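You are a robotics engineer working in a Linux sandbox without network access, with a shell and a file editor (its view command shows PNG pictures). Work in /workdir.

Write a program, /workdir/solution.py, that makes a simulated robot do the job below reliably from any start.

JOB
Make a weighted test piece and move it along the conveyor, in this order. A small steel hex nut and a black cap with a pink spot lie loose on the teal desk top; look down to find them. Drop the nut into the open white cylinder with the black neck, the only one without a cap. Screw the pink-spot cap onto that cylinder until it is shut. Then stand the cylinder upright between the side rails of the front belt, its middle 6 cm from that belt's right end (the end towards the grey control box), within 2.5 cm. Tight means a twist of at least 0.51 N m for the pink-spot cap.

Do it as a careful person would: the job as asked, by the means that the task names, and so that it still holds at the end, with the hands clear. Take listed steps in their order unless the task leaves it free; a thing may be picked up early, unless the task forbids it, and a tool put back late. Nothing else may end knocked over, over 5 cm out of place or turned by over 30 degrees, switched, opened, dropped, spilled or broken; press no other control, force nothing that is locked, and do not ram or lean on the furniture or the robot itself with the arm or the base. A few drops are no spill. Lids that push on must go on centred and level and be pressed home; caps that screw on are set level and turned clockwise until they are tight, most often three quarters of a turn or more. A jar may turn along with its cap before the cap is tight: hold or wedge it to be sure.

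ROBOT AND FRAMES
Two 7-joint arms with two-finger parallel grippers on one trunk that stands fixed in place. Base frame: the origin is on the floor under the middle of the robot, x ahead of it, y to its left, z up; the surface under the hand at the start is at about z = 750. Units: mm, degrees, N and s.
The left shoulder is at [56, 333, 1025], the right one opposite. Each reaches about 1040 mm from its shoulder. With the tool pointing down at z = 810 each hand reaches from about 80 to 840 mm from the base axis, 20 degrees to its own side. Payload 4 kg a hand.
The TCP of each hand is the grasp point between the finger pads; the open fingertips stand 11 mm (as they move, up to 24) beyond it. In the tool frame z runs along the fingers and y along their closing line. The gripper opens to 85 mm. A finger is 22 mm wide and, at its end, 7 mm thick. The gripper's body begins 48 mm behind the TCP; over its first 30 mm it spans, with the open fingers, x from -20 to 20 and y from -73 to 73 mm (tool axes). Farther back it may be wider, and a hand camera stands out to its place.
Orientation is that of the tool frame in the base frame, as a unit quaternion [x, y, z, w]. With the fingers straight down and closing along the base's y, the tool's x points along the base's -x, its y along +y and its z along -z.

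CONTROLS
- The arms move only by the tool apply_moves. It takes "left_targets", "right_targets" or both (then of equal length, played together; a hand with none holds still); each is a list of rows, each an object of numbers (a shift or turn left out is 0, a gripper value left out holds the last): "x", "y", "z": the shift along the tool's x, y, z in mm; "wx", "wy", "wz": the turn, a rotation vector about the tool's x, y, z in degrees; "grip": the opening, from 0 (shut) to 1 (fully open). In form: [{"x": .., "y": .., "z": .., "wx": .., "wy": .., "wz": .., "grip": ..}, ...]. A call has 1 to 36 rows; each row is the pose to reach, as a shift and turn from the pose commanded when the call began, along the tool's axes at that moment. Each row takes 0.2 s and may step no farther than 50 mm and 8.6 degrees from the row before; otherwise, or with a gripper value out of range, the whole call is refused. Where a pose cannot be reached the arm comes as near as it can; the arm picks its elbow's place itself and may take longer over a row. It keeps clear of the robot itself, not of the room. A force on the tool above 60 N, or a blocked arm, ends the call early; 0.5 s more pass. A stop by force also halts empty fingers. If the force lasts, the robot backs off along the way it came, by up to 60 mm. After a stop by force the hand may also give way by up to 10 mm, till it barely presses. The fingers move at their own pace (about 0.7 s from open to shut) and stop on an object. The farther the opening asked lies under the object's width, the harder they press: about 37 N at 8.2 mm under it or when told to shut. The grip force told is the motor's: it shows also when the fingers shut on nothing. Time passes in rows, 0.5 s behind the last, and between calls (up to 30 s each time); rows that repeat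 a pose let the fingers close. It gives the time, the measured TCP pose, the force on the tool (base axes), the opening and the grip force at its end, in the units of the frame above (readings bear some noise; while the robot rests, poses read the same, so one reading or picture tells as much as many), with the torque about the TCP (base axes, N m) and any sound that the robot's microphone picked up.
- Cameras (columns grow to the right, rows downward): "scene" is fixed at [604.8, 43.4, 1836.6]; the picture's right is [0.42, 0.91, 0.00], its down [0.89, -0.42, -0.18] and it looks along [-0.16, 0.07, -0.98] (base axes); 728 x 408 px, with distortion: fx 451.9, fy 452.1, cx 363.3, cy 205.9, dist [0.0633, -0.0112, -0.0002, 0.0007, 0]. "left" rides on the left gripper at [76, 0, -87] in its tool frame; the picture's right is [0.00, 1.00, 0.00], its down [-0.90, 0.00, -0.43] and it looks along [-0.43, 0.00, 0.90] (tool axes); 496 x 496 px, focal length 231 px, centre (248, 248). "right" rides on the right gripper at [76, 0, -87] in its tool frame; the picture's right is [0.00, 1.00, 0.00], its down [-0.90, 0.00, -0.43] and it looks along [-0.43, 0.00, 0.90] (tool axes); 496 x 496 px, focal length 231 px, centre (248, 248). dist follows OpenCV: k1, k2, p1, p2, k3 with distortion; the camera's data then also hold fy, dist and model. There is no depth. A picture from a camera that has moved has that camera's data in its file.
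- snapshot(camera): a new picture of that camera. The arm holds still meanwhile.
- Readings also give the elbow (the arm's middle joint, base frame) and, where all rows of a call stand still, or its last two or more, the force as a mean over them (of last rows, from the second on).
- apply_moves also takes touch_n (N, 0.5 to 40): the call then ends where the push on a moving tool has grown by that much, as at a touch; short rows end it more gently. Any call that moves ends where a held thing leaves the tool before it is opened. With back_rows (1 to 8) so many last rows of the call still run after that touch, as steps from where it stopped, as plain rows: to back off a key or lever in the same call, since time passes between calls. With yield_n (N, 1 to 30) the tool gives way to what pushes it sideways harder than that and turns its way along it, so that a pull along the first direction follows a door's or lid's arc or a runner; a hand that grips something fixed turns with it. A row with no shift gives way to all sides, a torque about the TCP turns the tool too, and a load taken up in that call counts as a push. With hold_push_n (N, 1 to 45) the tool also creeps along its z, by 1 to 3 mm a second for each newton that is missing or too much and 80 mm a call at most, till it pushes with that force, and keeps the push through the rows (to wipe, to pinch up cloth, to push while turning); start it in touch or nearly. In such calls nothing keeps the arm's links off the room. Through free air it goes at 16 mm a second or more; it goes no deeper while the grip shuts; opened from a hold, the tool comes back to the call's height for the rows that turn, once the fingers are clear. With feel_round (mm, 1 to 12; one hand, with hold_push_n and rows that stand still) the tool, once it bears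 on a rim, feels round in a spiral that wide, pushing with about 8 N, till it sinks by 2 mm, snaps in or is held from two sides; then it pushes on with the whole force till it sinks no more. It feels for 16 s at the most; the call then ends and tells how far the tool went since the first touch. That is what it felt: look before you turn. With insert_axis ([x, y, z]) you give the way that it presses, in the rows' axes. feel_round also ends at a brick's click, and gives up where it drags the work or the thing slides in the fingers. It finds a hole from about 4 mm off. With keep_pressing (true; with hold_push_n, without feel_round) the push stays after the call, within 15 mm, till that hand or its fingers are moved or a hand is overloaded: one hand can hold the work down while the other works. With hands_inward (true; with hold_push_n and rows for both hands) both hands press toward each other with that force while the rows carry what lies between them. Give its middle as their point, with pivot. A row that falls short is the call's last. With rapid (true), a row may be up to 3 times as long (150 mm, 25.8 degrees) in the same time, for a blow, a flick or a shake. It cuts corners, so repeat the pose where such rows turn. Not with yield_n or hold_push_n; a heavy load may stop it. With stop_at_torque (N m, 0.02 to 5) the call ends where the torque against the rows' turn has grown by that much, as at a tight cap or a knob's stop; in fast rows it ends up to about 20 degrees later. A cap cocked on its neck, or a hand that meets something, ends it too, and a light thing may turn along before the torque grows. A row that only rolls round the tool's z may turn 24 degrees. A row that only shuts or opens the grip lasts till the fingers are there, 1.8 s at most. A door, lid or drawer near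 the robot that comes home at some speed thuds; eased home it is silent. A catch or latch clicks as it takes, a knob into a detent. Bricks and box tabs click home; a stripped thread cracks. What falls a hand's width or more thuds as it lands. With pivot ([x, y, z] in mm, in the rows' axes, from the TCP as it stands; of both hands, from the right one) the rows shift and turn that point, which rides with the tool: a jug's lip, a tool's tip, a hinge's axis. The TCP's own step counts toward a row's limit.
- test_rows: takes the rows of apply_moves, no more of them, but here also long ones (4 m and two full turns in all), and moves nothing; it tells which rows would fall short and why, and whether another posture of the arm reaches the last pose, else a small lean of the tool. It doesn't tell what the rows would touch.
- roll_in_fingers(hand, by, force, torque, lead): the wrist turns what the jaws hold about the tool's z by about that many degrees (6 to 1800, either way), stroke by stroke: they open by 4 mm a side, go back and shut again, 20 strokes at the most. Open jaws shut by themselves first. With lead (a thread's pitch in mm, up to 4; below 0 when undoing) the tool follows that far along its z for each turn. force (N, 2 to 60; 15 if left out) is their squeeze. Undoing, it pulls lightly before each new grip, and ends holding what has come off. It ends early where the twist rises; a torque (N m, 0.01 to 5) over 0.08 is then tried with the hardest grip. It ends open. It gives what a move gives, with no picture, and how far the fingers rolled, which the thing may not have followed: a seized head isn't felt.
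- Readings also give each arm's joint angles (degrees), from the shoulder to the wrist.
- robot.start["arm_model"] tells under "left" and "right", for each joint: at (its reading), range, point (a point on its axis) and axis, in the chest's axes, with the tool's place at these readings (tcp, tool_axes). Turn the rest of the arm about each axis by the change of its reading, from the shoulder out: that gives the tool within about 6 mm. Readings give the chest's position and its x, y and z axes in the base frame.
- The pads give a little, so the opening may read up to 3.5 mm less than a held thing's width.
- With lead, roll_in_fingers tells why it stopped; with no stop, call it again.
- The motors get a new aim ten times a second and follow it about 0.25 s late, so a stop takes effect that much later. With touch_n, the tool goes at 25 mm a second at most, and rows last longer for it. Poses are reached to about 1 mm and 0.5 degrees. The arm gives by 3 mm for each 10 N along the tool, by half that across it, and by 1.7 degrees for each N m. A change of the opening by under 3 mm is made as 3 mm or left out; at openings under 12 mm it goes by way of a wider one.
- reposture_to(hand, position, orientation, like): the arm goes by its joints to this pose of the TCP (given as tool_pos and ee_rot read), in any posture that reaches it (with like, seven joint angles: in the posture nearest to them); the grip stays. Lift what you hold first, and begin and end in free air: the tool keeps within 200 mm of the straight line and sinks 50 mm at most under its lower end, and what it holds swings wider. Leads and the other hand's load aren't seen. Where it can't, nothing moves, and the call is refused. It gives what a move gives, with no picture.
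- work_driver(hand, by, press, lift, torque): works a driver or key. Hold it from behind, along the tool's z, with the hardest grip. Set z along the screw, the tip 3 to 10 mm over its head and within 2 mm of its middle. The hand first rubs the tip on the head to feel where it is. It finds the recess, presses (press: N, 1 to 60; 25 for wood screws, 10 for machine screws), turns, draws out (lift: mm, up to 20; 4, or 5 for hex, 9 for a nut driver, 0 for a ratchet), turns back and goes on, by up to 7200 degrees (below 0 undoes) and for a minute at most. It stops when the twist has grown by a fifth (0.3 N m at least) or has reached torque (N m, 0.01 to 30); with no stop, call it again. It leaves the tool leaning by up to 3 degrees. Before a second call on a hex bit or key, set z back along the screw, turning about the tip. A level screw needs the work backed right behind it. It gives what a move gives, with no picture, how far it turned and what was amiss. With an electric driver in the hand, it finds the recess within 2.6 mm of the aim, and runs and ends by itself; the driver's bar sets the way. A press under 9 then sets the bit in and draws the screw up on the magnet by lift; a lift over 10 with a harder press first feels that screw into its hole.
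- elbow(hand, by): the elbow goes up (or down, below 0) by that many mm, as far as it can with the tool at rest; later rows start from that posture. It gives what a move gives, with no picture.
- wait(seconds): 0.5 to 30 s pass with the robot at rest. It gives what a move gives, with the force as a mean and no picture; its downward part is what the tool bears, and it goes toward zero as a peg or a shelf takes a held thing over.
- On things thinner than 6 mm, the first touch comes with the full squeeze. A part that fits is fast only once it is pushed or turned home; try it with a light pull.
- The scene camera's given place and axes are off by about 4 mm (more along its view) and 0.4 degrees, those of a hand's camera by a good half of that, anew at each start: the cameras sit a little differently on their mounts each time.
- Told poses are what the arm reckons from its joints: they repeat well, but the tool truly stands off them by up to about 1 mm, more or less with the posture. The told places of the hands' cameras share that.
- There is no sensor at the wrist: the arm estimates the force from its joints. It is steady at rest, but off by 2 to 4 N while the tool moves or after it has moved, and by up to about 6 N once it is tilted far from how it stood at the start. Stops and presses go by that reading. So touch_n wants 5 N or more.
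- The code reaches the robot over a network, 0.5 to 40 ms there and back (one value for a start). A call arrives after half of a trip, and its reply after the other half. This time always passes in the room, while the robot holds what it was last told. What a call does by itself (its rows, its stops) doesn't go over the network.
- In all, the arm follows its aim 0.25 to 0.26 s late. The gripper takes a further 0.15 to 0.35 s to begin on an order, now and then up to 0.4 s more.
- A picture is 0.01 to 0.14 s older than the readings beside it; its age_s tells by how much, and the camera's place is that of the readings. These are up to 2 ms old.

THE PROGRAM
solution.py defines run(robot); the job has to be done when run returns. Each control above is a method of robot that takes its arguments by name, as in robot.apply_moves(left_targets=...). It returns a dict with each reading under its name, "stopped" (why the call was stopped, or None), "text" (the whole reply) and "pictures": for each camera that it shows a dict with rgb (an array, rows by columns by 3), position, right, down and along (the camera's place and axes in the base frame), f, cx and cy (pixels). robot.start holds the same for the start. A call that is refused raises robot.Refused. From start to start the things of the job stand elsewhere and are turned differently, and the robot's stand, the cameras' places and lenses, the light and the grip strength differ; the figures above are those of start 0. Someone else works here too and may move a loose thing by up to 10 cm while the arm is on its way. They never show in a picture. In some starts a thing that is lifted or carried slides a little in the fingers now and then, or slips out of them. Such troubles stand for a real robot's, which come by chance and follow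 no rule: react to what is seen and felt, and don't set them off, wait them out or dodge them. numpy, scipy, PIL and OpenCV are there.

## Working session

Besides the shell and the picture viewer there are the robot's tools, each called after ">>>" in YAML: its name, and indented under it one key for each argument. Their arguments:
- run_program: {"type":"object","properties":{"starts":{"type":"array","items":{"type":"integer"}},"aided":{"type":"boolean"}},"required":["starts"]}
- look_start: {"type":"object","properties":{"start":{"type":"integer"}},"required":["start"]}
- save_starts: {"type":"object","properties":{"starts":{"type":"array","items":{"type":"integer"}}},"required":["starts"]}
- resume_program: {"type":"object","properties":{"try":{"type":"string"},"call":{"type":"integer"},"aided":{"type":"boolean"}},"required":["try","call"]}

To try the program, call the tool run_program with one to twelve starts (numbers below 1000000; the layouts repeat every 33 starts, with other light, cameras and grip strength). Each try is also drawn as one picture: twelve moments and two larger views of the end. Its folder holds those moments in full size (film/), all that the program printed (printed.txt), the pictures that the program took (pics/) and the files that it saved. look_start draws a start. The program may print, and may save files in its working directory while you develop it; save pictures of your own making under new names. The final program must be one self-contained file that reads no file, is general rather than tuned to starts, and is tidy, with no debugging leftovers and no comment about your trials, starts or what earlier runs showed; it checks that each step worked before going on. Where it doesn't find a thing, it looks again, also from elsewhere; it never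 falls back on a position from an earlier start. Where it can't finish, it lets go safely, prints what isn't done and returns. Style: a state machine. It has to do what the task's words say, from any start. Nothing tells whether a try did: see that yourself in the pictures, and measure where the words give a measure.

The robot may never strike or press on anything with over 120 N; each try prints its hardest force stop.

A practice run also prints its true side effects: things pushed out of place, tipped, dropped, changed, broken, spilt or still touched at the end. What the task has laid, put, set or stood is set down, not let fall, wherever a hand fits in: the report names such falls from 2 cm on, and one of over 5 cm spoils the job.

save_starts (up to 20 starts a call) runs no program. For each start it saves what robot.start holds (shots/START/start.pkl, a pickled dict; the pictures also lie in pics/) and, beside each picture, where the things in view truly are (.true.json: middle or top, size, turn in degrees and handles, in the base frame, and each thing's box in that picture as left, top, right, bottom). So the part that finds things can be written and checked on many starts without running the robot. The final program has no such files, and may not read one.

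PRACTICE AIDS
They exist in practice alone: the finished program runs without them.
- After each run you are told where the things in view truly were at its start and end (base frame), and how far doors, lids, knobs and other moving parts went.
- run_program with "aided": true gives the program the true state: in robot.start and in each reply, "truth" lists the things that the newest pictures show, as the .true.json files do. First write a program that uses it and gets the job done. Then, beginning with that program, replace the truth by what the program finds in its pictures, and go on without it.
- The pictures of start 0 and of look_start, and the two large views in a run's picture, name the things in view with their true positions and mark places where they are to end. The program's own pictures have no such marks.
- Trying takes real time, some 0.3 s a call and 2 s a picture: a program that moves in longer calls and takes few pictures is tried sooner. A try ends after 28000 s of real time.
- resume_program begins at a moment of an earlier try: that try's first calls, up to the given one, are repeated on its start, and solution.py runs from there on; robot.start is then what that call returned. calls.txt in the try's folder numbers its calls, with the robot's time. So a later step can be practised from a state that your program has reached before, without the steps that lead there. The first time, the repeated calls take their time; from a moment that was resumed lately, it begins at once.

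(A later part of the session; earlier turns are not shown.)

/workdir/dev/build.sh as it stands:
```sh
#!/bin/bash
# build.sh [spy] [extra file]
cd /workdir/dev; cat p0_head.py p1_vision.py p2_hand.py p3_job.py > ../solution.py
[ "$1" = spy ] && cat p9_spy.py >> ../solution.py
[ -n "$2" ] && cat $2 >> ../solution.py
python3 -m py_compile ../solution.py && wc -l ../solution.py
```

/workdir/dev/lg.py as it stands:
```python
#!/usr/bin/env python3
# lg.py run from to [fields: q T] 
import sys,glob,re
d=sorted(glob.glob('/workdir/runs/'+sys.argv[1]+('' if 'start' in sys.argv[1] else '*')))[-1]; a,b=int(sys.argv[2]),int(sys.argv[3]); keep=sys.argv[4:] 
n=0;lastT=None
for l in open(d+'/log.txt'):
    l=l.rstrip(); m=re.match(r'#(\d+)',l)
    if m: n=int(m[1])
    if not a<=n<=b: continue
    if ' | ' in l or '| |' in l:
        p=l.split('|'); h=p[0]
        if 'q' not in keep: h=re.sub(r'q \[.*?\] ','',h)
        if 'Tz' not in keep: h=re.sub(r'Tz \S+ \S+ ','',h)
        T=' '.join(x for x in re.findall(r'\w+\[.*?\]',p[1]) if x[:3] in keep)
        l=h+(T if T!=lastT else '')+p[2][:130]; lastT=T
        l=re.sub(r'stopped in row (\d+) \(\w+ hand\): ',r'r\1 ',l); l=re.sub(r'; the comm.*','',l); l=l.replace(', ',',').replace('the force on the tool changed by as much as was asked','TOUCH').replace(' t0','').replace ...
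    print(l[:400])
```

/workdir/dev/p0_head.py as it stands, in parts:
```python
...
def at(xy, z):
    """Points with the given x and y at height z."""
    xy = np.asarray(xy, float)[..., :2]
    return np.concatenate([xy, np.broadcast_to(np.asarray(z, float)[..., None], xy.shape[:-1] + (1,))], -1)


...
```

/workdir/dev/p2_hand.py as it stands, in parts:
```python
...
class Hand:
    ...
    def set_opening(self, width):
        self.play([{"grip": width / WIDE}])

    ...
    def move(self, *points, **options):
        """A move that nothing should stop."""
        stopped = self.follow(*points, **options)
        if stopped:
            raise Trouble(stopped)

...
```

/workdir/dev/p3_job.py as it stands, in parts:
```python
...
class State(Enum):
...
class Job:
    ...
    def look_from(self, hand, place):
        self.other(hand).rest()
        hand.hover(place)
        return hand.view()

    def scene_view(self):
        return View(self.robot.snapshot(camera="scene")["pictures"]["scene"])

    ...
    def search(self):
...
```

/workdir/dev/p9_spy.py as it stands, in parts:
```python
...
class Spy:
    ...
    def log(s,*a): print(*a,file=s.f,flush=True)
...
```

>>> run_program:
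  starts: [27,28,29,30,31,32]
  aided: true

```text
start 27: the program ran to its end; ended at 214 s after 123 calls; force stops 0; side effects: none; picture: runs/023_start27/film.png
truly, at the start (base frame, mm): nut middle [268.0, -264.0, 754.0], turned -119.0 degrees; pink-topped cylinder middle [600.0, 339.0, 864.0], turned -90.0 degrees; front belt right end top [598.0, -80.0, 829.0], turned -90.0 degrees; pink-spot cap middle [420.0, -20.0, 756.0], turned -90.0 degrees; front drive wheel middle [590.0, -116.0, 801.0], turned to 0.0 degrees (shut 0.0, open 360.0); front idler wheel middle [591.0, 359.0, 801.0], turned to 0.0 degrees (shut 0.0, open 360.0); sensor lead middle [584.0, -128.0, 759.0]
truly, at the end (base frame, mm): nut middle [599.0, -77.0, 837.0], turned -50.0 degrees; pink-topped cylinder middle [599.0, -78.0, 864.0], turned -111.0 degrees; front belt right end top [598.0, -80.0, 829.0], turned -90.0 degrees; pink-spot cap middle [599.0, -78.0, 896.0], turned 55.0 degrees; front drive wheel middle [590.0, -116.0, 801.0], turned to 0.0 degrees (shut 0.0, open 360.0); sensor lead middle [584.0, -128.0, 759.0]; control lead middle [679.0, -137.0, 788.0]; speed table note middle [519.0, -221.0, 751.0], its own corners [[466.0, -171.0, 750.0], [466.0, -271.0, 750.0], [571.0, -271.0, 750.0], [571.0, -171.0, 750.0]], 100% lying open; power switch middle [559.0, -310.0, 796.0], turned to 11.0 degrees (shut -11.0, open 11.0); pin note middle [611.0, -211.0, 750.0], its own corners [[587.0, -170.0, 750.0], [606.0, -258.0, 750.0], [636.0, -251.0, 750.0], [617.0, -163.0, 750.0]], 100% lying open; front belt selector middle [496.0, -322.0, 802.0], turned to 0.0 degrees (shut -45.0, open 45.0); front idler wheel middle [591.0, 359.0, 801.0], turned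 to 0.0 degrees (shut 0.0, open 360.0); rear belt selector middle [496.0, -388.0, 802.0], turned to 0.0 degrees (shut -45.0, open 45.0); wiring list middle [757.0, -206.0, 750.0], turned -87.0 degrees; rear drive wheel middle [843.0, -104.0, 801.0], turned to 0.0 degrees (shut 0.0, open 360.0); mains cord middle [675.0, -378.0, 757.0]
truly, parts that move: front drive wheel turns from 0 (shut) to 360 (open) degrees: 0 at the start, 0 to 0 on the way, 0 at the end; front idler wheel turns from 0 (shut) to 360 (open) degrees: 0 at the start, 0 to 0 on the way, 0 at the end; power switch turns from -11 (shut) to 11 (open) degrees: 11 at the start, 11 to 11 on the way, 11 at the end; front belt selector turns from -45 (shut) to 45 (open) degrees: 0 at the start, 0 to 0 on the way, 0 at the end; rear belt selector turns from -45 (shut) to 45 (open) degrees: 0 at the start, 0 to 0 on the way, 0 at the end; rear drive wheel turns from 0 (shut) to 360 (open) degrees: 0 at the start, 0 to 0 on the way, 0 at the end; jog button slides from 0 (shut) to 3 (open) mm: -0 at the start, -0 to -0 on the way, -0 at the end; rear idler wheel turns from 0 (shut) to 360 (open) degrees: 0 at the start, 0 to 0 on the way, 0 at the end
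The test piece is made and stands at the belt's right end.

start 28: the program ran to its end; ended at 204 s after 114 calls; force stops 0; side effects: none; picture: runs/023_start28/film.png
truly, at the start (base frame, mm): nut middle [462.0, -37.0, 754.0], turned -10.0 degrees; pink-topped cylinder middle [650.0, 239.0, 864.0], turned -90.0 degrees; front belt right end top [648.0, -180.0, 829.0], turned -90.0 degrees; pink-spot cap middle [470.0, -120.0, 756.0], turned -90.0 degrees; front drive wheel middle [640.0, -216.0, 801.0], turned to 0.0 degrees (shut 0.0, open 360.0); sensor lead middle [634.0, -228.0, 759.0]; speed table note middle [569.0, -321.0, 751.0], its own corners [[516.0, -271.0, 750.0], [516.0, -371.0, 750.0], [621.0, -371.0, 750.0], [621.0, -271.0, 750.0]], 100% lying open; front belt selector middle [546.0, -422.0, 802.0], turned to 0.0 degrees (shut -45.0, open 45.0)
truly, at the end (base frame, mm): nut middle [646.0, -179.0, 837.0], turned 61.0 degrees; pink-topped cylinder middle [647.0, -180.0, 864.0], turned -113.0 degrees; front belt right end top [648.0, -180.0, 829.0], turned -90.0 degrees; pink-spot cap middle [647.0, -180.0, 896.0], turned 60.0 degrees; front drive wheel middle [640.0, -216.0, 801.0], turned to 0.0 degrees (shut 0.0, open 360.0); sensor lead middle [634.0, -228.0, 759.0]; control lead middle [729.0, -237.0, 788.0]; speed table note middle [569.0, -321.0, 751.0], its own corners [[516.0, -271.0, 750.0], [516.0, -371.0, 750.0], [621.0, -371.0, 750.0], [621.0, -271.0, 750.0]], 100% lying open; power switch middle [609.0, -410.0, 796.0], turned to 11.0 degrees (shut -11.0, open 11.0); pin note middle [661.0, -311.0, 750.0], its own corners [[637.0, -270.0, 750.0], [656.0, -358.0, 750.0], [686.0, -351.0, 750.0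], [667.0, -263.0, 750.0]], 100% lying open; front belt selector middle [546.0, -422.0, 802.0], turned to 0.0 degrees (shut -45.0, open 45.0); wiring list middle [807.0, -306.0, 750.0], turned -87.0 degrees; rear drive wheel middle [893.0, -204.0, 801.0], turned to 0.0 degrees (shut 0.0, open 360.0); mains cord middle [724.0, -478.0, 757.0]; front idler wheel middle [641.0, 259.0, 801.0], turned to 0.0 degrees (shut 0.0, open 360.0); black laptop middle [803.0, -478.0, 760.0], turned -80.0 degrees
truly, parts that move: front drive wheel turns from 0 (shut) to 360 (open) degrees: 0 at the start, 0 to 0 on the way, 0 at the end; front belt selector turns from -45 (shut) to 45 (open) degrees: 0 at the start, 0 to 0 on the way, 0 at the end; front idler wheel turns from 0 (shut) to 360 (open) degrees: 0 at the start, 0 to 0 on the way, 0 at the end; power switch turns from -11 (shut) to 11 (open) degrees: 11 at the start, 11 to 11 on the way, 11 at the end; rear belt selector turns from -45 (shut) to 45 (open) degrees: 0 at the start, 0 to 0 on the way, 0 at the end; jog button slides from 0 (shut) to 3 (open) mm: -0 at the start, -0 to -0 on the way, -0 at the end; laptop lid turns from 0 (shut) to 135 (open) degrees: 100.9 at the start, 100.9 to 100.9 on the way, 100.9 at the end; rear drive wheel turns from 0 (shut) to 360 (open) degrees: 0 at the start, 0 to 0 on the way, 0 at the end
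The test piece is made and stands at the belt's right end.

start 29: the program ran to its end; ended at 208 s after 115 calls; force stops 0; side effects: none; picture: runs/023_start29/film.png
truly, at the start (base frame, mm): nut middle [342.0, -9.0, 754.0], turned -138.0 degrees; pink-topped cylinder middle [600.0, 289.0, 864.0], turned -90.0 degrees; front belt right end top [598.0, -130.0, 829.0], turned -90.0 degrees; front drive wheel middle [590.0, -166.0, 801.0], turned to 0.0 degrees (shut 0.0, open 360.0); pink-spot cap middle [420.0, -70.0, 756.0], turned -90.0 degrees; sensor lead middle [584.0, -178.0, 759.0]; speed table note middle [519.0, -271.0, 751.0], its own corners [[466.0, -221.0, 750.0], [466.0, -321.0, 750.0], [571.0, -321.0, 750.0], [571.0, -221.0, 750.0]], 100% lying open; control lead middle [679.0, -187.0, 788.0]; front belt selector middle [496.0, -372.0, 802.0], turned to 0.0 degrees (shut -45.0, open 45.0); power switch middle [559.0, -360.0, 796.0], turned to 11.0 degrees (shut -11.0, open 11.0); pin note middle [611.0, -261.0, 750.0], its own corners [[587.0, -220.0, 750.0], [606.0, -308.0, 750.0], [636.0, -301.0, 750.0], [617.0, -213.0, 750.0]], 100% lying open
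truly, at the end (base frame, mm): nut middle [596.0, -127.0, 837.0], turned -59.0 degrees; pink-topped cylinder middle [596.0, -126.0, 864.0], turned -113.0 degrees; front belt right end top [598.0, -130.0, 829.0], turned -90.0 degrees; pink-spot cap middle [596.0, -126.0, 896.0], turned 47.0 degrees; front drive wheel middle [590.0, -166.0, 801.0], turned to 0.0 degrees (shut 0.0, open 360.0); sensor lead middle [584.0, -178.0, 759.0]; control lead middle [679.0, -187.0, 788.0]; speed table note middle [519.0, -271.0, 751.0], its own corners [[466.0, -221.0, 750.0], [466.0, -321.0, 750.0], [571.0, -321.0, 750.0], [571.0, -221.0, 750.0]], 100% lying open; pin note middle [611.0, -261.0, 750.0], its own corners [[587.0, -220.0, 750.0], [606.0, -308.0, 750.0], [636.0, -301.0, 750.0], [617.0, -213.0, 750.0]], 100% lying open; front idler wheel middle [591.0, 309.0, 801.0], turned to 0.0 degrees (shut 0.0, open 360.0); wiring list middle [757.0, -256.0, 750.0], turned -87.0 degrees; rear drive wheel middle [843.0, -154.0, 801.0], turned to 0.0 degrees (shut 0.0, open 360.0); mains cord middle [675.0, -428.0, 757.0]; black laptop middle [753.0, -428.0, 760.0], turned -80.0 degrees; laptop lid middle [886.0, -404.0, 885.0], turned to 100.9 degrees (shut 0.0, open 135.0); sealed antistatic sachet middle [886.0, -254.0, 753.0], turned -81.0 degrees
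truly, parts that move: front drive wheel turns from 0 (shut) to 360 (open) degrees: 0 at the start, 0 to 0 on the way, 0 at the end; front belt selector turns from -45 (shut) to 45 (open) degrees: 0 at the start, 0 to 0 on the way, 0 at the end; power switch turns from -11 (shut) to 11 (open) degrees: 11 at the start, 11 to 11 on the way, 11 at the end; rear drive wheel turns from 0 (shut) to 360 (open) degrees: 0 at the start, 0 to 0 on the way, 0 at the end; rear belt selector turns from -45 (shut) to 45 (open) degrees: 0 at the start, 0 to 0 on the way, 0 at the end; laptop lid turns from 0 (shut) to 135 (open) degrees: 100.9 at the start, 100.9 to 100.9 on the way, 100.9 at the end; jog button slides from 0 (shut) to 3 (open) mm: -0 at the start, -0 to -0 on the way, -0 at the end; rear idler wheel turns from 0 (shut) to 360 (open) degrees: 0 at the start, 0 to 0 on the way, 0 at the end
The test piece is made and stands at the belt's right end.

start 30: the program ran to its end; ended at 208 s after 116 calls; force stops 0; side effects: none; picture: runs/023_start30/film.png
truly, at the start (base frame, mm): nut middle [249.0, -178.0, 754.0], turned -2.0 degrees; pink-topped cylinder middle [600.0, 239.0, 864.0], turned -90.0 degrees; front belt right end top [598.0, -180.0, 829.0], turned -90.0 degrees; pink-spot cap middle [420.0, -120.0, 756.0], turned -90.0 degrees
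truly, at the end (base frame, mm): nut middle [591.0, -183.0, 837.0], turned 56.0 degrees; pink-topped cylinder middle [598.0, -180.0, 864.0], turned -112.0 degrees; front belt right end top [598.0, -180.0, 829.0], turned -90.0 degrees; pink-spot cap middle [598.0, -180.0, 896.0], turned 59.0 degrees; front drive wheel middle [590.0, -216.0, 801.0], turned to 0.0 degrees (shut 0.0, open 360.0); sensor lead middle [584.0, -228.0, 759.0]; control lead middle [679.0, -237.0, 788.0]; speed table note middle [519.0, -321.0, 751.0], its own corners [[466.0, -271.0, 750.0], [466.0, -371.0, 750.0], [571.0, -371.0, 750.0], [571.0, -271.0, 750.0]], 100% lying open; pin note middle [611.0, -311.0, 750.0], its own corners [[587.0, -270.0, 750.0], [606.0, -358.0, 750.0], [636.0, -351.0, 750.0], [617.0, -263.0, 750.0]], 100% lying open; wiring list middle [757.0, -306.0, 750.0], turned -87.0 degrees; rear drive wheel middle [843.0, -204.0, 801.0], turned to 0.0 degrees (shut 0.0, open 360.0); front idler wheel middle [591.0, 259.0, 801.0], turned to 0.0 degrees (shut 0.0, open 360.0); mains cord middle [674.0, -478.0, 757.0]; black laptop middle [753.0, -478.0, 760.0], turned -80.0 degrees; laptop lid middle [886.0, -454.0, 885.0], turned to 100.9 degrees (shut 0.0, open 135.0); sealed antistatic sachet middle [886.0, -304.0, 753.0], turned -81.0 degrees
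truly, parts that move: front drive wheel turns from 0 (shut) to 360 (open) degrees: 0 at the start, 0 to 0 on the way, 0 at the end; power switch turns from -11 (shut) to 11 (open) degrees: 11 at the start, 11 to 11 on the way, 11 at the end; front belt selector turns from -45 (shut) to 45 (open) degrees: 0 at the start, 0 to 0 on the way, 0 at the end; rear belt selector turns from -45 (shut) to 45 (open) degrees: 0 at the start, 0 to 0 on the way, 0 at the end; jog button slides from 0 (shut) to 3 (open) mm: -0 at the start, -0 to -0 on the way, -0 at the end; laptop lid turns from 0 (shut) to 135 (open) degrees: 100.9 at the start, 100.9 to 100.9 on the way, 100.9 at the end; rear drive wheel turns from 0 (shut) to 360 (open) degrees: 0 at the start, 0 to 0 on the way, 0 at the end; speed dial turns from 0 (shut) to 180 (open) degrees: 90 at the start, 90 to 90 on the way, 90 at the end
The test piece is made and stands at the belt's right end.

start 31: the program ran to its end; ended at 225 s after 117 calls; force stops 0; side effects: none; picture: runs/023_start31/film.png
truly, at the start (base frame, mm): nut middle [438.0, -147.0, 754.0], turned 96.0 degrees; pink-topped cylinder middle [650.0, 289.0, 864.0], turned -90.0 degrees; front belt right end top [648.0, -130.0, 829.0], turned -90.0 degrees; pink-spot cap middle [470.0, -70.0, 756.0], turned -90.0 degrees; front idler wheel middle [641.0, 309.0, 801.0], turned to 0.0 degrees (shut 0.0, open 360.0); front drive wheel middle [640.0, -166.0, 801.0], turned to 0.0 degrees (shut 0.0, open 360.0)
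truly, at the end (base frame, mm): nut middle [639.0, -127.0, 837.0], turned -105.0 degrees; pink-topped cylinder middle [647.0, -128.0, 864.0], turned -113.0 degrees; front belt right end top [648.0, -130.0, 829.0], turned -90.0 degrees; pink-spot cap middle [647.0, -128.0, 896.0], turned 45.0 degrees; front drive wheel middle [640.0, -166.0, 801.0], turned to 0.0 degrees (shut 0.0, open 360.0); sensor lead middle [634.0, -178.0, 759.0]; control lead middle [729.0, -187.0, 788.0]; speed table note middle [569.0, -271.0, 751.0], its own corners [[516.0, -221.0, 750.0], [516.0, -321.0, 750.0], [621.0, -321.0, 750.0], [621.0, -221.0, 750.0]], 100% lying open; pin note middle [661.0, -261.0, 750.0], its own corners [[637.0, -220.0, 750.0], [656.0, -308.0, 750.0], [686.0, -301.0, 750.0], [667.0, -213.0, 750.0]], 100% lying open; rear belt selector middle [546.0, -438.0, 802.0], turned to 0.0 degrees (shut -45.0, open 45.0); wiring list middle [807.0, -256.0, 750.0], turned -87.0 degrees; rear drive wheel middle [893.0, -154.0, 801.0], turned to 0.0 degrees (shut 0.0, open 360.0); front idler wheel middle [641.0, 309.0, 801.0], turned to 0.0 degrees (shut 0.0, open 360.0); jog button middle [609.0, -485.0, 794.0], slid to -0.0 (shut 0.0, open 3.0); mains cord middle [725.0, -428.0, 757.0]; speed dial middle [546.0, -504.0, 802.0], turned to 90.0 degrees (shut 0.0, open 180.0)
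truly, parts that move: front idler wheel turns from 0 (shut) to 360 (open) degrees: 0 at the start, 0 to 0 on the way, 0 at the end; front drive wheel turns from 0 (shut) to 360 (open) degrees: 0 at the start, 0 to 0 on the way, 0 at the end; power switch turns from -11 (shut) to 11 (open) degrees: 11 at the start, 11 to 11 on the way, 11 at the end; front belt selector turns from -45 (shut) to 45 (open) degrees: 0 at the start, 0 to 0 on the way, 0 at the end; rear belt selector turns from -45 (shut) to 45 (open) degrees: 0 at the start, 0 to 0 on the way, 0 at the end; jog button slides from 0 (shut) to 3 (open) mm: -0 at the start, -0 to -0 on the way, -0 at the end; rear drive wheel turns from 0 (shut) to 360 (open) degrees: 0 at the start, 0 to 0 on the way, 0 at the end; mode dial turns from 0 (shut) to 60 (open) degrees: 0 at the start, 0 to 0 on the way, 0 at the end
The test piece is made and stands at the belt's right end.

start 32: the program ran to its end; ended at 262 s after 164 calls; force stops 0; side effects: none; picture: runs/023_start32/film.png
truly, at the start (base frame, mm): nut middle [267.0, -102.0, 754.0], turned -6.0 degrees; pink-topped cylinder middle [600.0, 339.0, 864.0], turned -90.0 degrees; front belt right end top [598.0, -80.0, 829.0], turned -90.0 degrees; pink-spot cap middle [420.0, -20.0, 756.0], turned -90.0 degrees; front drive wheel middle [590.0, -116.0, 801.0], turned to 0.0 degrees (shut 0.0, open 360.0); sensor lead middle [584.0, -128.0, 759.0]; speed table note middle [519.0, -221.0, 751.0], its own corners [[466.0, -171.0, 750.0], [466.0, -271.0, 750.0], [571.0, -271.0, 750.0], [571.0, -171.0, 750.0]], 100% lying open; front belt selector middle [496.0, -322.0, 802.0], turned to 0.0 degrees (shut -45.0, open 45.0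); control lead middle [679.0, -137.0, 788.0]; power switch middle [559.0, -310.0, 796.0], turned to 11.0 degrees (shut -11.0, open 11.0); pin note middle [611.0, -211.0, 750.0], its own corners [[587.0, -170.0, 750.0], [606.0, -258.0, 750.0], [636.0, -251.0, 750.0], [617.0, -163.0, 750.0]], 100% lying open
truly, at the end (base frame, mm): nut middle [600.0, -77.0, 837.0], turned 180.0 degrees; pink-topped cylinder middle [600.0, -76.0, 864.0], turned -113.0 degrees; front belt right end top [598.0, -80.0, 829.0], turned -90.0 degrees; pink-spot cap middle [600.0, -76.0, 896.0], turned 51.0 degrees; front drive wheel middle [590.0, -116.0, 801.0], turned to 0.0 degrees (shut 0.0, open 360.0); sensor lead middle [584.0, -128.0, 759.0]; control lead middle [679.0, -137.0, 788.0]; speed table note middle [519.0, -221.0, 751.0], its own corners [[466.0, -171.0, 750.0], [466.0, -271.0, 750.0], [571.0, -271.0, 750.0], [571.0, -171.0, 750.0]], 100% lying open; pin note middle [611.0, -211.0, 750.0], its own corners [[587.0, -170.0, 750.0], [606.0, -258.0, 750.0], [636.0, -251.0, 750.0], [617.0, -163.0, 750.0]], 100% lying open; front idler wheel middle [591.0, 359.0, 801.0], turned to 0.0 degrees (shut 0.0, open 360.0); wiring list middle [757.0, -206.0, 750.0], turned -87.0 degrees; rear drive wheel middle [843.0, -104.0, 801.0], turned to 0.0 degrees (shut 0.0, open 360.0); mains cord middle [675.0, -378.0, 757.0]; black laptop middle [753.0, -378.0, 760.0], turned -80.0 degrees; laptop lid middle [886.0, -354.0, 885.0], turned to 100.9 degrees (shut 0.0, open 135.0); sealed antistatic sachet middle [886.0, -204.0, 753.0], turned -81.0 degrees
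truly, parts that move: front drive wheel turns from 0 (shut) to 360 (open) degrees: 0 at the start, 0 to 0 on the way, 0 at the end; front belt selector turns from -45 (shut) to 45 (open) degrees: 0 at the start, 0 to 0 on the way, 0 at the end; power switch turns from -11 (shut) to 11 (open) degrees: 11 at the start, 11 to 11 on the way, 11 at the end; rear belt selector turns from -45 (shut) to 45 (open) degrees: 0 at the start, 0 to 0 on the way, 0 at the end; jog button slides from 0 (shut) to 3 (open) mm: -0 at the start, -0 to -0 on the way, -0 at the end; speed dial turns from 0 (shut) to 180 (open) degrees: 90 at the start, 90 to 90 on the way, 90 at the end; reset button slides from 0 (shut) to 3 (open) mm: -0 at the start, -0 to -0 on the way, -0 at the end; rear drive wheel turns from 0 (shut) to 360 (open) degrees: 0 at the start, 0 to 0 on the way, 0 at the end
Trouble while aiming at the neck: stopped in row 4 (left hand): the held thing left the tool; the commanded pose is now the measured one.
The test piece is made and stands at the belt's right end.
```

```bash
cd /workdir; dev/sum.py 023 | grep -oE "== .*|turn_cap[^;]*|REL [0-9]+" | tr '\n' ' ' | sed 's/== /\n/g'; echo; dev/lg.py 023_start32 35 82 nut | sed -E 's/ F \[[^]]*\]//' | cut -c1-130 | grep -E "nut\[|PRINT|search|aim|put_by"
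```

```text
023_start27 turn_cap 0.09 0.14 0.1 0.55 0.95  REL 264 
023_start28 turn_cap 0.06 0.02 -0.01 0.55 1.05  REL 264 
023_start29 turn_cap 0.15 -0.01 -0.04 0.55 0.82  REL 270 
023_start30 turn_cap 0.05 0.1 0.04 0.55 0.91  REL 266 
023_start31 turn_cap -0.11 0.16 -0.06 0.55 1.05  REL 271 
023_start32 turn_cap 0.03 -0.03 0.12 0.55 0.84  REL 264 
#35 59.4 find_cylinder aL [530.9,306.5,920.6] y205 o 85.2 0 nut[267,-102,754,-6,0]
#38 SNAP d14_search_scene
#47 73.4 pick aL [266.2,-101.8,752.7] y171 o 16.3 36 nut[267,-102,754,-8,0]
#49 74.5 pick aL [266.8,-101.7,770.0] y171 o 16.3 37 nut[267,-101,774,-8,1]
#50 77.4 bring aL [430.3,296.1,770.2] y205 o 16.1 37 nut[431,296,773,25,1]
#51 78.7 bring aL [429.6,295.9,927.2] y205 o 16.1 37 nut[430,296,928,25,1]
#52 80.3 aim aL [577.3,328.1,927.1] y205 o 0.0 30 nut[384,188,790,152,57] r4 the held thing left the tool
PRINT Trouble while aiming at the neck: stopped in row 4 (left hand): the held thing left the tool; the commanded pose is now the 
#53 81.2 search aL [576.9,328.2,990.0] y205 o 0.0 30 nut[294,204,755,107,5]
#54 83.6 search rL [577.1,327.7,1046.8] y180 o 0.0 30 nut[295,204,754,106,0]
#55 SNAP d18_search_left
#66 96.1 pick aL [294.5,204.1,769.6] y106 t-5 o 16.3 37 nut[295,204,774,106,0]
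#67 98.4 put_by aL [355.7,78.3,770.5] y140 t-5 o 16.1 37 nut[356,78,775,139,0]
#68 SNAP d22_put_by_left
#69 99.1 put_by aL [386.3,52.4,769.9] y140 t-5 o 16.1 37 nut[386,52,774,140,0]
#70 102.2 put_by aL [385.5,52.6,751.3] y140 t-5 o 16.1 37 nut[386,53,754,140,0] r13 TOUCH
#71 103.6 put_by aL [385.6,52.5,751.3] y140 t-5 o 16.1 37 
#72 104.7 put_by aL [385.6,52.5,751.4] y140 t-5 o 36.4 0 
#73 105.6 put_by aL [385.2,52.1,811.9] y140 t-5 o 36.4 0 
#82 115.1 pick aL [384.8,51.7,752.6] y140 o 16.1 37 nut[385,52,754,140,0]
```

```bash
cd /workdir; dev/lg.py 023_start29 24 27 | cut -c1-100; grep END runs/023_start29/log.txt | cut -c1-150
cat > dev/x_drop.py <<'E'

def body(j):
    j.left.eye_error=np.array(EYE); j.belt_end=np.array([597.,-188.]); j.heading=90.; j.cylinder=np.array([600.,289.])
    s=j.robot
    for k in range(10):
        st=State.SEARCH
        for _ in range(12):
            try: st=getattr(j,st.name.lower())()
            except Trouble as t: print('T',t); st=State.SEARCH
            if st is State.BRING: break
        else: return
        p=np.array([370,-180+30*(k%2)]); z=(930,860)[k%2]
        j.left.move(at(p,770),at(p,z),yaw=150)
        j.left.set_opening(40); s.wait(seconds=2); j.look_from(j.left,p); j.scene_view()
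        print('DROP',z,np.array(s.T['nut'])-[*p,0,0,0])
E
python3 - <<'E'
import re
l=[l for l in open('/workdir/runs/023_start29/log.txt') if l.startswith('END')][0]
open('/workdir/dev/x_drop.py','a').write('EYE=%s\n'%[float(x) for x in re.search(r'\[(.*?)\]',l)[1].split()])
E
dev/build.sh spy x_drop.py
```

```text
#24 SNAP d09_find_cylinder_left
TAP nut_glint 0.26
#25 43.4 find_cylinder aL [429.1,252.6,928.7] y205 F [1,-2,0] o 85.2 0 
#26 SNAP d10_search_scene
#27 47.0 pick aL [334.4,-12.1,811.0] y129 F [-1,-2,0] o 85.2 0 
END [1.63357521 1.2588558  1.6208882 ] [ 4.69324429 -3.10470272 -5.53509124] [ 594.4071466  -187.35848858] 89.0 [ 594.85429099 -126.56762687] 294.8743
1013 ../solution.py
```

>>> resume_program:
  try: "023_start29"
  call: 25
  aided: true

```text
start 29: the program ran to its end; ended at 266 s after 201 calls; force stops 0; side effects: none; picture: runs/024_start29/film.png
truly, at the start (base frame, mm): nut middle [342.0, -9.0, 754.0], turned -138.0 degrees; pink-topped cylinder middle [600.0, 289.0, 864.0], turned -90.0 degrees; front belt right end top [598.0, -130.0, 829.0], turned -90.0 degrees; front drive wheel middle [590.0, -166.0, 801.0], turned to 0.0 degrees (shut 0.0, open 360.0); pink-spot cap middle [420.0, -70.0, 756.0], turned -90.0 degrees; sensor lead middle [584.0, -178.0, 759.0]; speed table note middle [519.0, -271.0, 751.0], its own corners [[466.0, -221.0, 750.0], [466.0, -321.0, 750.0], [571.0, -321.0, 750.0], [571.0, -221.0, 750.0]], 100% lying open; control lead middle [679.0, -187.0, 788.0]; front belt selector middle [496.0, -372.0, 802.0], turned to 0.0 degrees (shut -45.0, open 45.0); power switch middle [559.0, -360.0, 796.0], turned to 11.0 degrees (shut -11.0, open 11.0); pin note middle [611.0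, -261.0, 750.0], its own corners [[587.0, -220.0, 750.0], [606.0, -308.0, 750.0], [636.0, -301.0, 750.0], [617.0, -213.0, 750.0]], 100% lying open
truly, at the end (base frame, mm): nut middle [367.0, -157.0, 754.0], turned 30.0 degrees; pink-topped cylinder middle [600.0, 289.0, 864.0], turned -90.0 degrees; front belt right end top [598.0, -130.0, 829.0], turned -90.0 degrees; blue-spot cap middle [511.0, -667.0, 821.0], turned -90.0 degrees; mode dial middle [496.0, -569.0, 802.0], turned to 0.0 degrees (shut 0.0, open 60.0); green-spot cap middle [511.0, -739.0, 821.0], turned -40.0 degrees; emergency stop button middle [558.0, -571.0, 819.0], slid to 0.0 (shut 0.0, open 6.0); speed dial middle [496.0, -504.0, 802.0], turned to 90.0 degrees (shut 0.0, open 180.0); yellow-spot cap middle [579.0, -667.0, 821.0], turned 10.0 degrees; blue-topped cylinder middle [511.0, -667.0, 789.0], turned -90.0 degrees; pink-spot cap middle [420.0, -70.0, 756.0], turned -90.0 degrees; orange-spot cap middle [579.0, -739.0, 821.0], turned 60.0 degrees; green-topped cylinder middle [511.0, -739.0, 789.0], turned -40.0 degrees; reset button middle [559.0, -520.0, 794.0], slid to -0.0 (shut 0.0, open 3.0); rear belt selector middle [496.0, -438.0, 802.0], turned to 0.0 degrees (shut -45.0, open 45.0); yellow-topped cylinder middle [579.0, -667.0, 789.0], turned 10.0 degrees
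truly, parts that move: front drive wheel turns from 0 (shut) to 360 (open) degrees: 0 at the start, 0 to 0 on the way, 0 at the end; front belt selector turns from -45 (shut) to 45 (open) degrees: 0 at the start, 0 to 0 on the way, 0 at the end; power switch turns from -11 (shut) to 11 (open) degrees: 11 at the start, 11 to 11 on the way, 11 at the end; rear drive wheel turns from 0 (shut) to 360 (open) degrees: 0 at the start, 0 to 0 on the way, 0 at the end; rear belt selector turns from -45 (shut) to 45 (open) degrees: 0 at the start, 0 to 0 on the way, 0 at the end; laptop lid turns from 0 (shut) to 135 (open) degrees: 100.9 at the start, 100.9 to 100.9 on the way, 100.9 at the end; jog button slides from 0 (shut) to 3 (open) mm: -0 at the start, -0 to -0 on the way, -0 at the end; mode dial turns from 0 (shut) to 60 (open) degrees: 0 at the start, 0 to 0 on the way, 0 at the end
DROP 930 [  5.  -2. 754. -97.   0.]
DROP 860 [ -14.   21.  758. -150.   90.]
DROP 930 [ -9. -23. 758.  60.  90.]
DROP 860 [-103.   28.  754.  159.    0.]
DROP 930 [   1.   -1.  754. -150.    0.]
DROP 860 [   3.   -2.  754. -110.    0.]
DROP 930 [   1.    1.  754. -103.    0.]
DROP 860 [ -7.   0. 754. -30.   0.]
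DROP 930 [  1.  -1. 754. -30.   0.]
DROP 860 [ -3.  -7. 754.  30.   0.]
```

```bash
cd /workdir && cat dev/build.sh && wc -l dev/p*.py && cat dev/p0_head.py dev/p1_vision.py
```

```text
#!/bin/bash
# build.sh [spy] [extra file]
cd /workdir/dev; cat p0_head.py p1_vision.py p2_hand.py p3_job.py > ../solution.py
[ "$1" = spy ] && cat p9_spy.py >> ../solution.py
[ -n "$2" ] && cat $2 >> ../solution.py
python3 -m py_compile ../solution.py && wc -l ../solution.py
   53 dev/p0_head.py
  198 dev/p1_vision.py
  220 dev/p2_hand.py
  476 dev/p3_job.py
   50 dev/p9_spy.py
  182 dev/proto.py
 1179 total
"""Make a weighted test piece: nut into the open cylinder, cap screwed on, cylinder stood at the belt's right end.

The left hand works from above with the nut and the cap. The right hand holds the cylinder from the side and
carries it along the belt. Lengths are in mm and angles in degrees, in the base frame.
"""
import math
from collections import Counter, namedtuple
from enum import Enum

import cv2
import numpy as np
from scipy import ndimage, optimize
from scipy.spatial.transform import Rotation

# Heights of the work place and sizes of the things.
DESK, BELT, RAIL_TOP = 750.0, 829.0, 846.0
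BAND_TOP, NECK_TOP = BELT + 38, BELT + 70
BODY_RADIUS, MOUTH_RADIUS = 20.0, 13.1
CAP_RADIUS, CAP_HEIGHT, THREAD_PITCH = 18.5, 12.0, 3.0
NUT_FLATS, NUT_HEIGHT = 16.0, 8.0
SHUT_TOP = NECK_TOP + 3
PLATE_SIDE, PLATE_FROM, PLATE_TO = 33.0, 13.0, 126.0  # the green side plates, from the middle of the belt's right end
GOAL_FROM_END = 60.0


def at(xy, z):
    """Points with the given x and y at height z."""
    xy = np.asarray(xy, float)[..., :2]
    return np.concatenate([xy, np.broadcast_to(np.asarray(z, float)[..., None], xy.shape[:-1] + (1,))], -1)


def unit(degrees):
    return np.stack([np.cos(np.radians(degrees)), np.sin(np.radians(degrees))], -1)


def bearing(vector):
    return np.degrees(np.arctan2(vector[..., 1], vector[..., 0]))


def apart(a, b):
    return float(np.linalg.norm(np.asarray(a)[:2] - np.asarray(b)[:2]))


def grid(centre, reach, step):
    """A lattice of places round centre; reach is one half-width or one for each axis."""
    counts = np.round(np.broadcast_to(reach, 2) / step)
    axes = [np.arange(-n, n + 1) * step for n in counts]
    return np.asarray(centre, float)[:2] + np.stack(np.meshgrid(*axes, indexing="ij"), -1)


def ring(places, radius, z, angles):
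    """For each place, points at these angles on a circle round it."""
    return at(places[..., None, :] + np.asarray(radius)[..., None] * unit(angles), z)


# ---------------------------------------------------------------- seeing

ALL_ROUND, EIGHT_WAYS = np.arange(0.0, 360.0, 7.5), np.arange(0.0, 360.0, 45.0)
LIGHT, PINK, GREEN, TEAL = (1 / 3, 1 / 3, 1 / 3), (1, -0.5, -0.5), (-0.5, 1, -0.5), (-1, 0.5, 0.5)


class View:
    """A picture that is read at places of the room. Colours are logarithms, so contrasts don't depend on the light."""

    def __init__(self, picture, eye_shift=0.0):
        self.picture = picture
        self.eye = np.asarray(picture["position"], float) + eye_shift
        self.axes = np.array([picture[key] for key in ("right", "down", "along")], float)
        self.logs = np.log(np.asarray(picture["rgb"], np.float32) + 25)

    def colour(self, points):
        """The colours at these points; NaN outside the picture."""
        camera = self.picture
        x, y, depth = np.moveaxis((points - self.eye) @ self.axes.T, -1, 0)
        depth = np.maximum(depth, np.hypot(x, y) / 1.6)
        x, y = x / depth, y / depth
        k1, k2, p1, p2, k3 = camera.get("dist", np.zeros(5))
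        r2 = x * x + y * y
        scale = 1 + r2 * (k1 + r2 * (k2 + r2 * k3))
        x, y = x * scale + 2 * p1 * x * y + p2 * (r2 + 2 * x * x), y * scale + 2 * p2 * x * y + p1 * (r2 + 2 * y * y)
        pixels = np.stack([camera["cx"] + camera["f"] * x, camera["cy"] + camera.get("fy", camera["f"]) * y], -1) - 0.5
        count = pixels.size // 2
        table = np.resize(pixels.astype(np.float32), (count // 1024 + 1, 1024, 2))
        colours = cv2.remap(self.logs, table, None, cv2.INTER_LINEAR, borderValue=(np.nan,) * 3)
        return colours.reshape(-1, 3)[:count].reshape(points.shape)

    def read(self, quality, points):
        return self.colour(points) @ np.array(quality, np.float32)

    def contrast(self, quality, more, less, full=1.0):
        """Mean lead in that quality of the first points over the second, -1 to 1; no pair counts for more than full."""
        return np.tanh(np.nan_to_num(self.read(quality, more) - self.read(quality, less)) / full).mean(-1)

    def facing(self, places, angles):
        """Angles round each place, counted from its side that faces the camera."""
        return bearing(self.eye[:2] - places)[..., None] + angles


def unlike(a, b):
    """How far two colours differ; a mere shadow counts little."""
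    step = np.nan_to_num(a - b)
    return np.linalg.norm(step - 0.75 * step.mean(-1, keepdims=True), axis=-1)


def refine(score, place, reach=5):
    """The best-scoring place within reach, and its score."""
    for span, step in ((reach, 0.8), (0.8, 0.2)):
        places = grid(place, span, step).reshape(-1, 2)
        scores = score(places)
        place = places[scores.argmax()]
    return place, float(scores.max())


def peaks(places, scores, least):
    """The few best separate places of a lattice."""
    scores = np.nan_to_num(scores, nan=-1.0)
    tops = (scores == ndimage.maximum_filter(scores, 15)) & (scores > least)
    return list(places[tops][np.argsort(-scores[tops])][:4])


def nut_likeness(view, places):
    """A grey spot of the nut's size that shows a dark hole or lies on an even ground."""
    z = DESK + NUT_HEIGHT
    hole, face, around = (view.colour(ring(places, radius, z, EIGHT_WAYS)) for radius in (1.5, 6.0, 15.0))
    spot, ground = face.mean(-2), np.median(around, -2)
    uneven = np.sort(unlike(around, ground[..., None, :]), -1)[..., -2]
    holed = (face @ LIGHT).min(-1) > np.maximum((hole @ LIGHT).mean(-1) + 0.35, ground @ LIGHT - 0.1)
    plausible = (ground.max(-1) > math.log(80)) & (spot @ TEAL < ground @ TEAL) & (spot @ PINK < 0.15)
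    return np.where(plausible, unlike(spot, ground) - np.where(holed, 0.0, 1.2 * uneven), 0.0)


def fit_nut(view, place):
    """Place of the nut and the hand's yaws that take it by its flats; None if it isn't there."""
    z = DESK + NUT_HEIGHT - 2.5  # the hole looks dark only under its chamfer
    middle, score = refine(lambda places: view.contrast(
        LIGHT, ring(places, 5.7, z, ALL_ROUND), ring(places, 2.8, z, ALL_ROUND)), place)
    ground = np.median(view.colour(ring(place, 13.0, z, ALL_ROUND)), 0)
    if score > 0.55:
        corners = unlike(view.colour(ring(middle, 0.54 * NUT_FLATS, z, ALL_ROUND)), ground)
        return middle, bearing(corners @ unit(6 * ALL_ROUND)) / 6 + np.arange(0.0, 420.0, 60.0)
    if nut_likeness(view, place) > 0.3:
        return place, ALL_ROUND  # no hole shows: it stands on edge
    return None


def cap_likeness(view, places):
    """A pink spot in a dark ring."""
    z = DESK + CAP_HEIGHT
    spot, rim, around = (view.colour(ring(places, radius, z, EIGHT_WAYS)) for radius in (5.0, 16.5, 30.0))
    pink = np.median(spot @ PINK, -1) - np.maximum(np.median(rim @ PINK, -1), np.median(around @ PINK, -1))
    dark = np.sort(np.minimum(around.max(-1), spot.max(-1)) - rim.max(-1), -1)[..., 1]
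    return np.minimum(2 * pink, dark)


def fit_cap(view, place):
    """Place of the cap and the hand's yaws that can take it; None if it isn't there."""
    def dark_outline(places):
        near_side = (view.eye[:2] - place) @ unit(ALL_ROUND).T > CAP_RADIUS
        z = np.where(near_side, DESK, DESK + CAP_HEIGHT) - 1.5  # its shadow and its rounded edge shift the outline
        return view.contrast(LIGHT, *(ring(places, CAP_RADIUS + margin, z, ALL_ROUND) for margin in (1.2, -1.0)))

    middle, score = refine(dark_outline, place)
    return (middle, ALL_ROUND) if score > 0.22 else None


def cylinder_likeness(view, places):
    """A white band under a black shoulder and neck, standing on the belt."""
    front = view.facing(places, np.arange(-60.0, 61.0, 30.0))
    band = ring(places, BODY_RADIUS, BAND_TOP - 9, front)
    return np.minimum(view.contrast(LIGHT, band, ring(places, BODY_RADIUS - 2, BAND_TOP + 6, front)),
                      view.contrast(LIGHT, band, ring(places, MOUTH_RADIUS, NECK_TOP - 8, front)))


def band_edges(view, places):
    """How well the upper edge and the two sides of the white band fit."""
    front = view.facing(places, np.arange(-70.0, 71.0, 5.0))
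    sides, z = view.facing(places, np.repeat([-84.0, 84.0], 6)), np.tile(np.linspace(BELT + 12, BAND_TOP - 4, 6), 2)
    return (view.contrast(LIGHT, *(ring(places, BODY_RADIUS + d, BAND_TOP - d, front) for d in (0.7, -0.7))),
            view.contrast(LIGHT, *(ring(places, BODY_RADIUS + d, z, sides) for d in (-1.0, 1.0))))


def open_cylinder_edges(view, places):
    """The fit of band and mouth, for a view from above."""
    mouth = view.contrast(LIGHT, *(ring(places, MOUTH_RADIUS + d, NECK_TOP, ALL_ROUND) for d in (0.8, -0.8)), 0.5)
    return (band_edges(view, places)[0] + mouth) / 2


def side_edges(view, places):
    """The fit of the band, for a view from the side."""
    upper, sides = band_edges(view, places)
    return 0.7 * upper + 0.3 * sides


def find_cylinder(view, places, edges, least):
    """Where among these places the cylinder stands upright, or None."""
    fits = [refine(lambda near: edges(view, near), place, 6)
            for place in peaks(places, cylinder_likeness(view, places), 0.3)]
    place, score = max(fits, key=lambda fit: fit[1], default=(None, 0.0))
    return place if score > least else None


def belt_end_likeness(view, ends, heading):
    """Green plates on both sides, as only the front belt's right end has them, and purple rails running on from there."""
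    def points(along, across):
        along, across = np.broadcast_arrays(np.asarray(along, float), across)
        return at(ends[..., None, :] + along[:, None] * unit(heading) + across[:, None] * unit(heading - 90), RAIL_TOP)

    plate, tail = np.linspace(PLATE_FROM + 8, PLATE_TO - 8, 4), PLATE_TO - np.array([6, 6, 28, 28])
    rail = PLATE_TO + np.linspace(20, 200, 6)
    scores = []
    for side in (-PLATE_SIDE, PLATE_SIDE):
        pairs = ((points(plate, side), points(plate, 0.0)),
                 (points(tail, side), points(tail, side + np.array([-5, 5, -5, 5]))),
                 (points([PLATE_FROM + 5, PLATE_TO - 2], side), points([PLATE_FROM - 7, PLATE_TO + 2], side)),
                 (points(rail, side), points(rail, side - math.copysign(5.5, side))))
        scores.append(sum(view.contrast(GREEN, *pair, 0.3) for pair in pairs) / len(pairs))
    return np.mean(scores, 0) - np.ptp(scores, 0) / 3


def find_belt_end(view, near, reach, least):
    """The middle of the front belt's right end and the heading of the belt from there, or None."""
    ends = grid(near, reach, 2.5).reshape(-1, 2)
    green = [view.read(GREEN, at(ends + (side, PLATE_FROM + 20), RAIL_TOP)) for side in (-PLATE_SIDE, 0, PLATE_SIDE)]
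    ends = ends[np.minimum(green[0], green[2]) > green[1] + 0.05]
    if not len(ends):
        return None
    headings = np.arange(70.0, 110.1, 1.0)
    scores = np.array([belt_end_likeness(view, ends, heading) for heading in headings])
    row, column = np.unravel_index(scores.argmax(), scores.shape)
    end, score = refine(lambda places: belt_end_likeness(view, places, headings[row]), ends[column], 3)
    return (end, headings[row]) if score > least else None


def crowding(view, place, yaw, opening):
    """The share of the ground under and beside the fingers that isn't bare."""
    ground = np.median(view.colour(ring(place, opening / 2, DESK, ALL_ROUND)), 0)
    spots = grid((opening / 2 + 14, 0), (14, 12), 4).reshape(-1, 2) @ unit(np.array([yaw + 90, yaw]))
    return np.mean(unlike(view.colour(at(place + np.vstack([spots, -spots]), DESK + 5)), ground) > 0.35)


def nut_glint(view, cylinder):
    """Seen from straight above: how much lighter the lightest part of the cylinder's floor is than the darkest."""
    places = grid(cylinder, 14, 1).reshape(-1, 2)
    light = view.read(LIGHT, at(places[np.linalg.norm(places - cylinder, axis=1) < 14], BELT + 10))
    return float(np.subtract(*np.percentile(light, [94, 10])))


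def pink_top(view, cylinder):
    """How clearly a pink spot in a black rim shows where a shut cap's top belongs."""
    return view.contrast(PINK, ring(cylinder, 5.0, SHUT_TOP - 2, ALL_ROUND),
                         ring(cylinder, CAP_RADIUS - 1.5, SHUT_TOP, ALL_ROUND))
```

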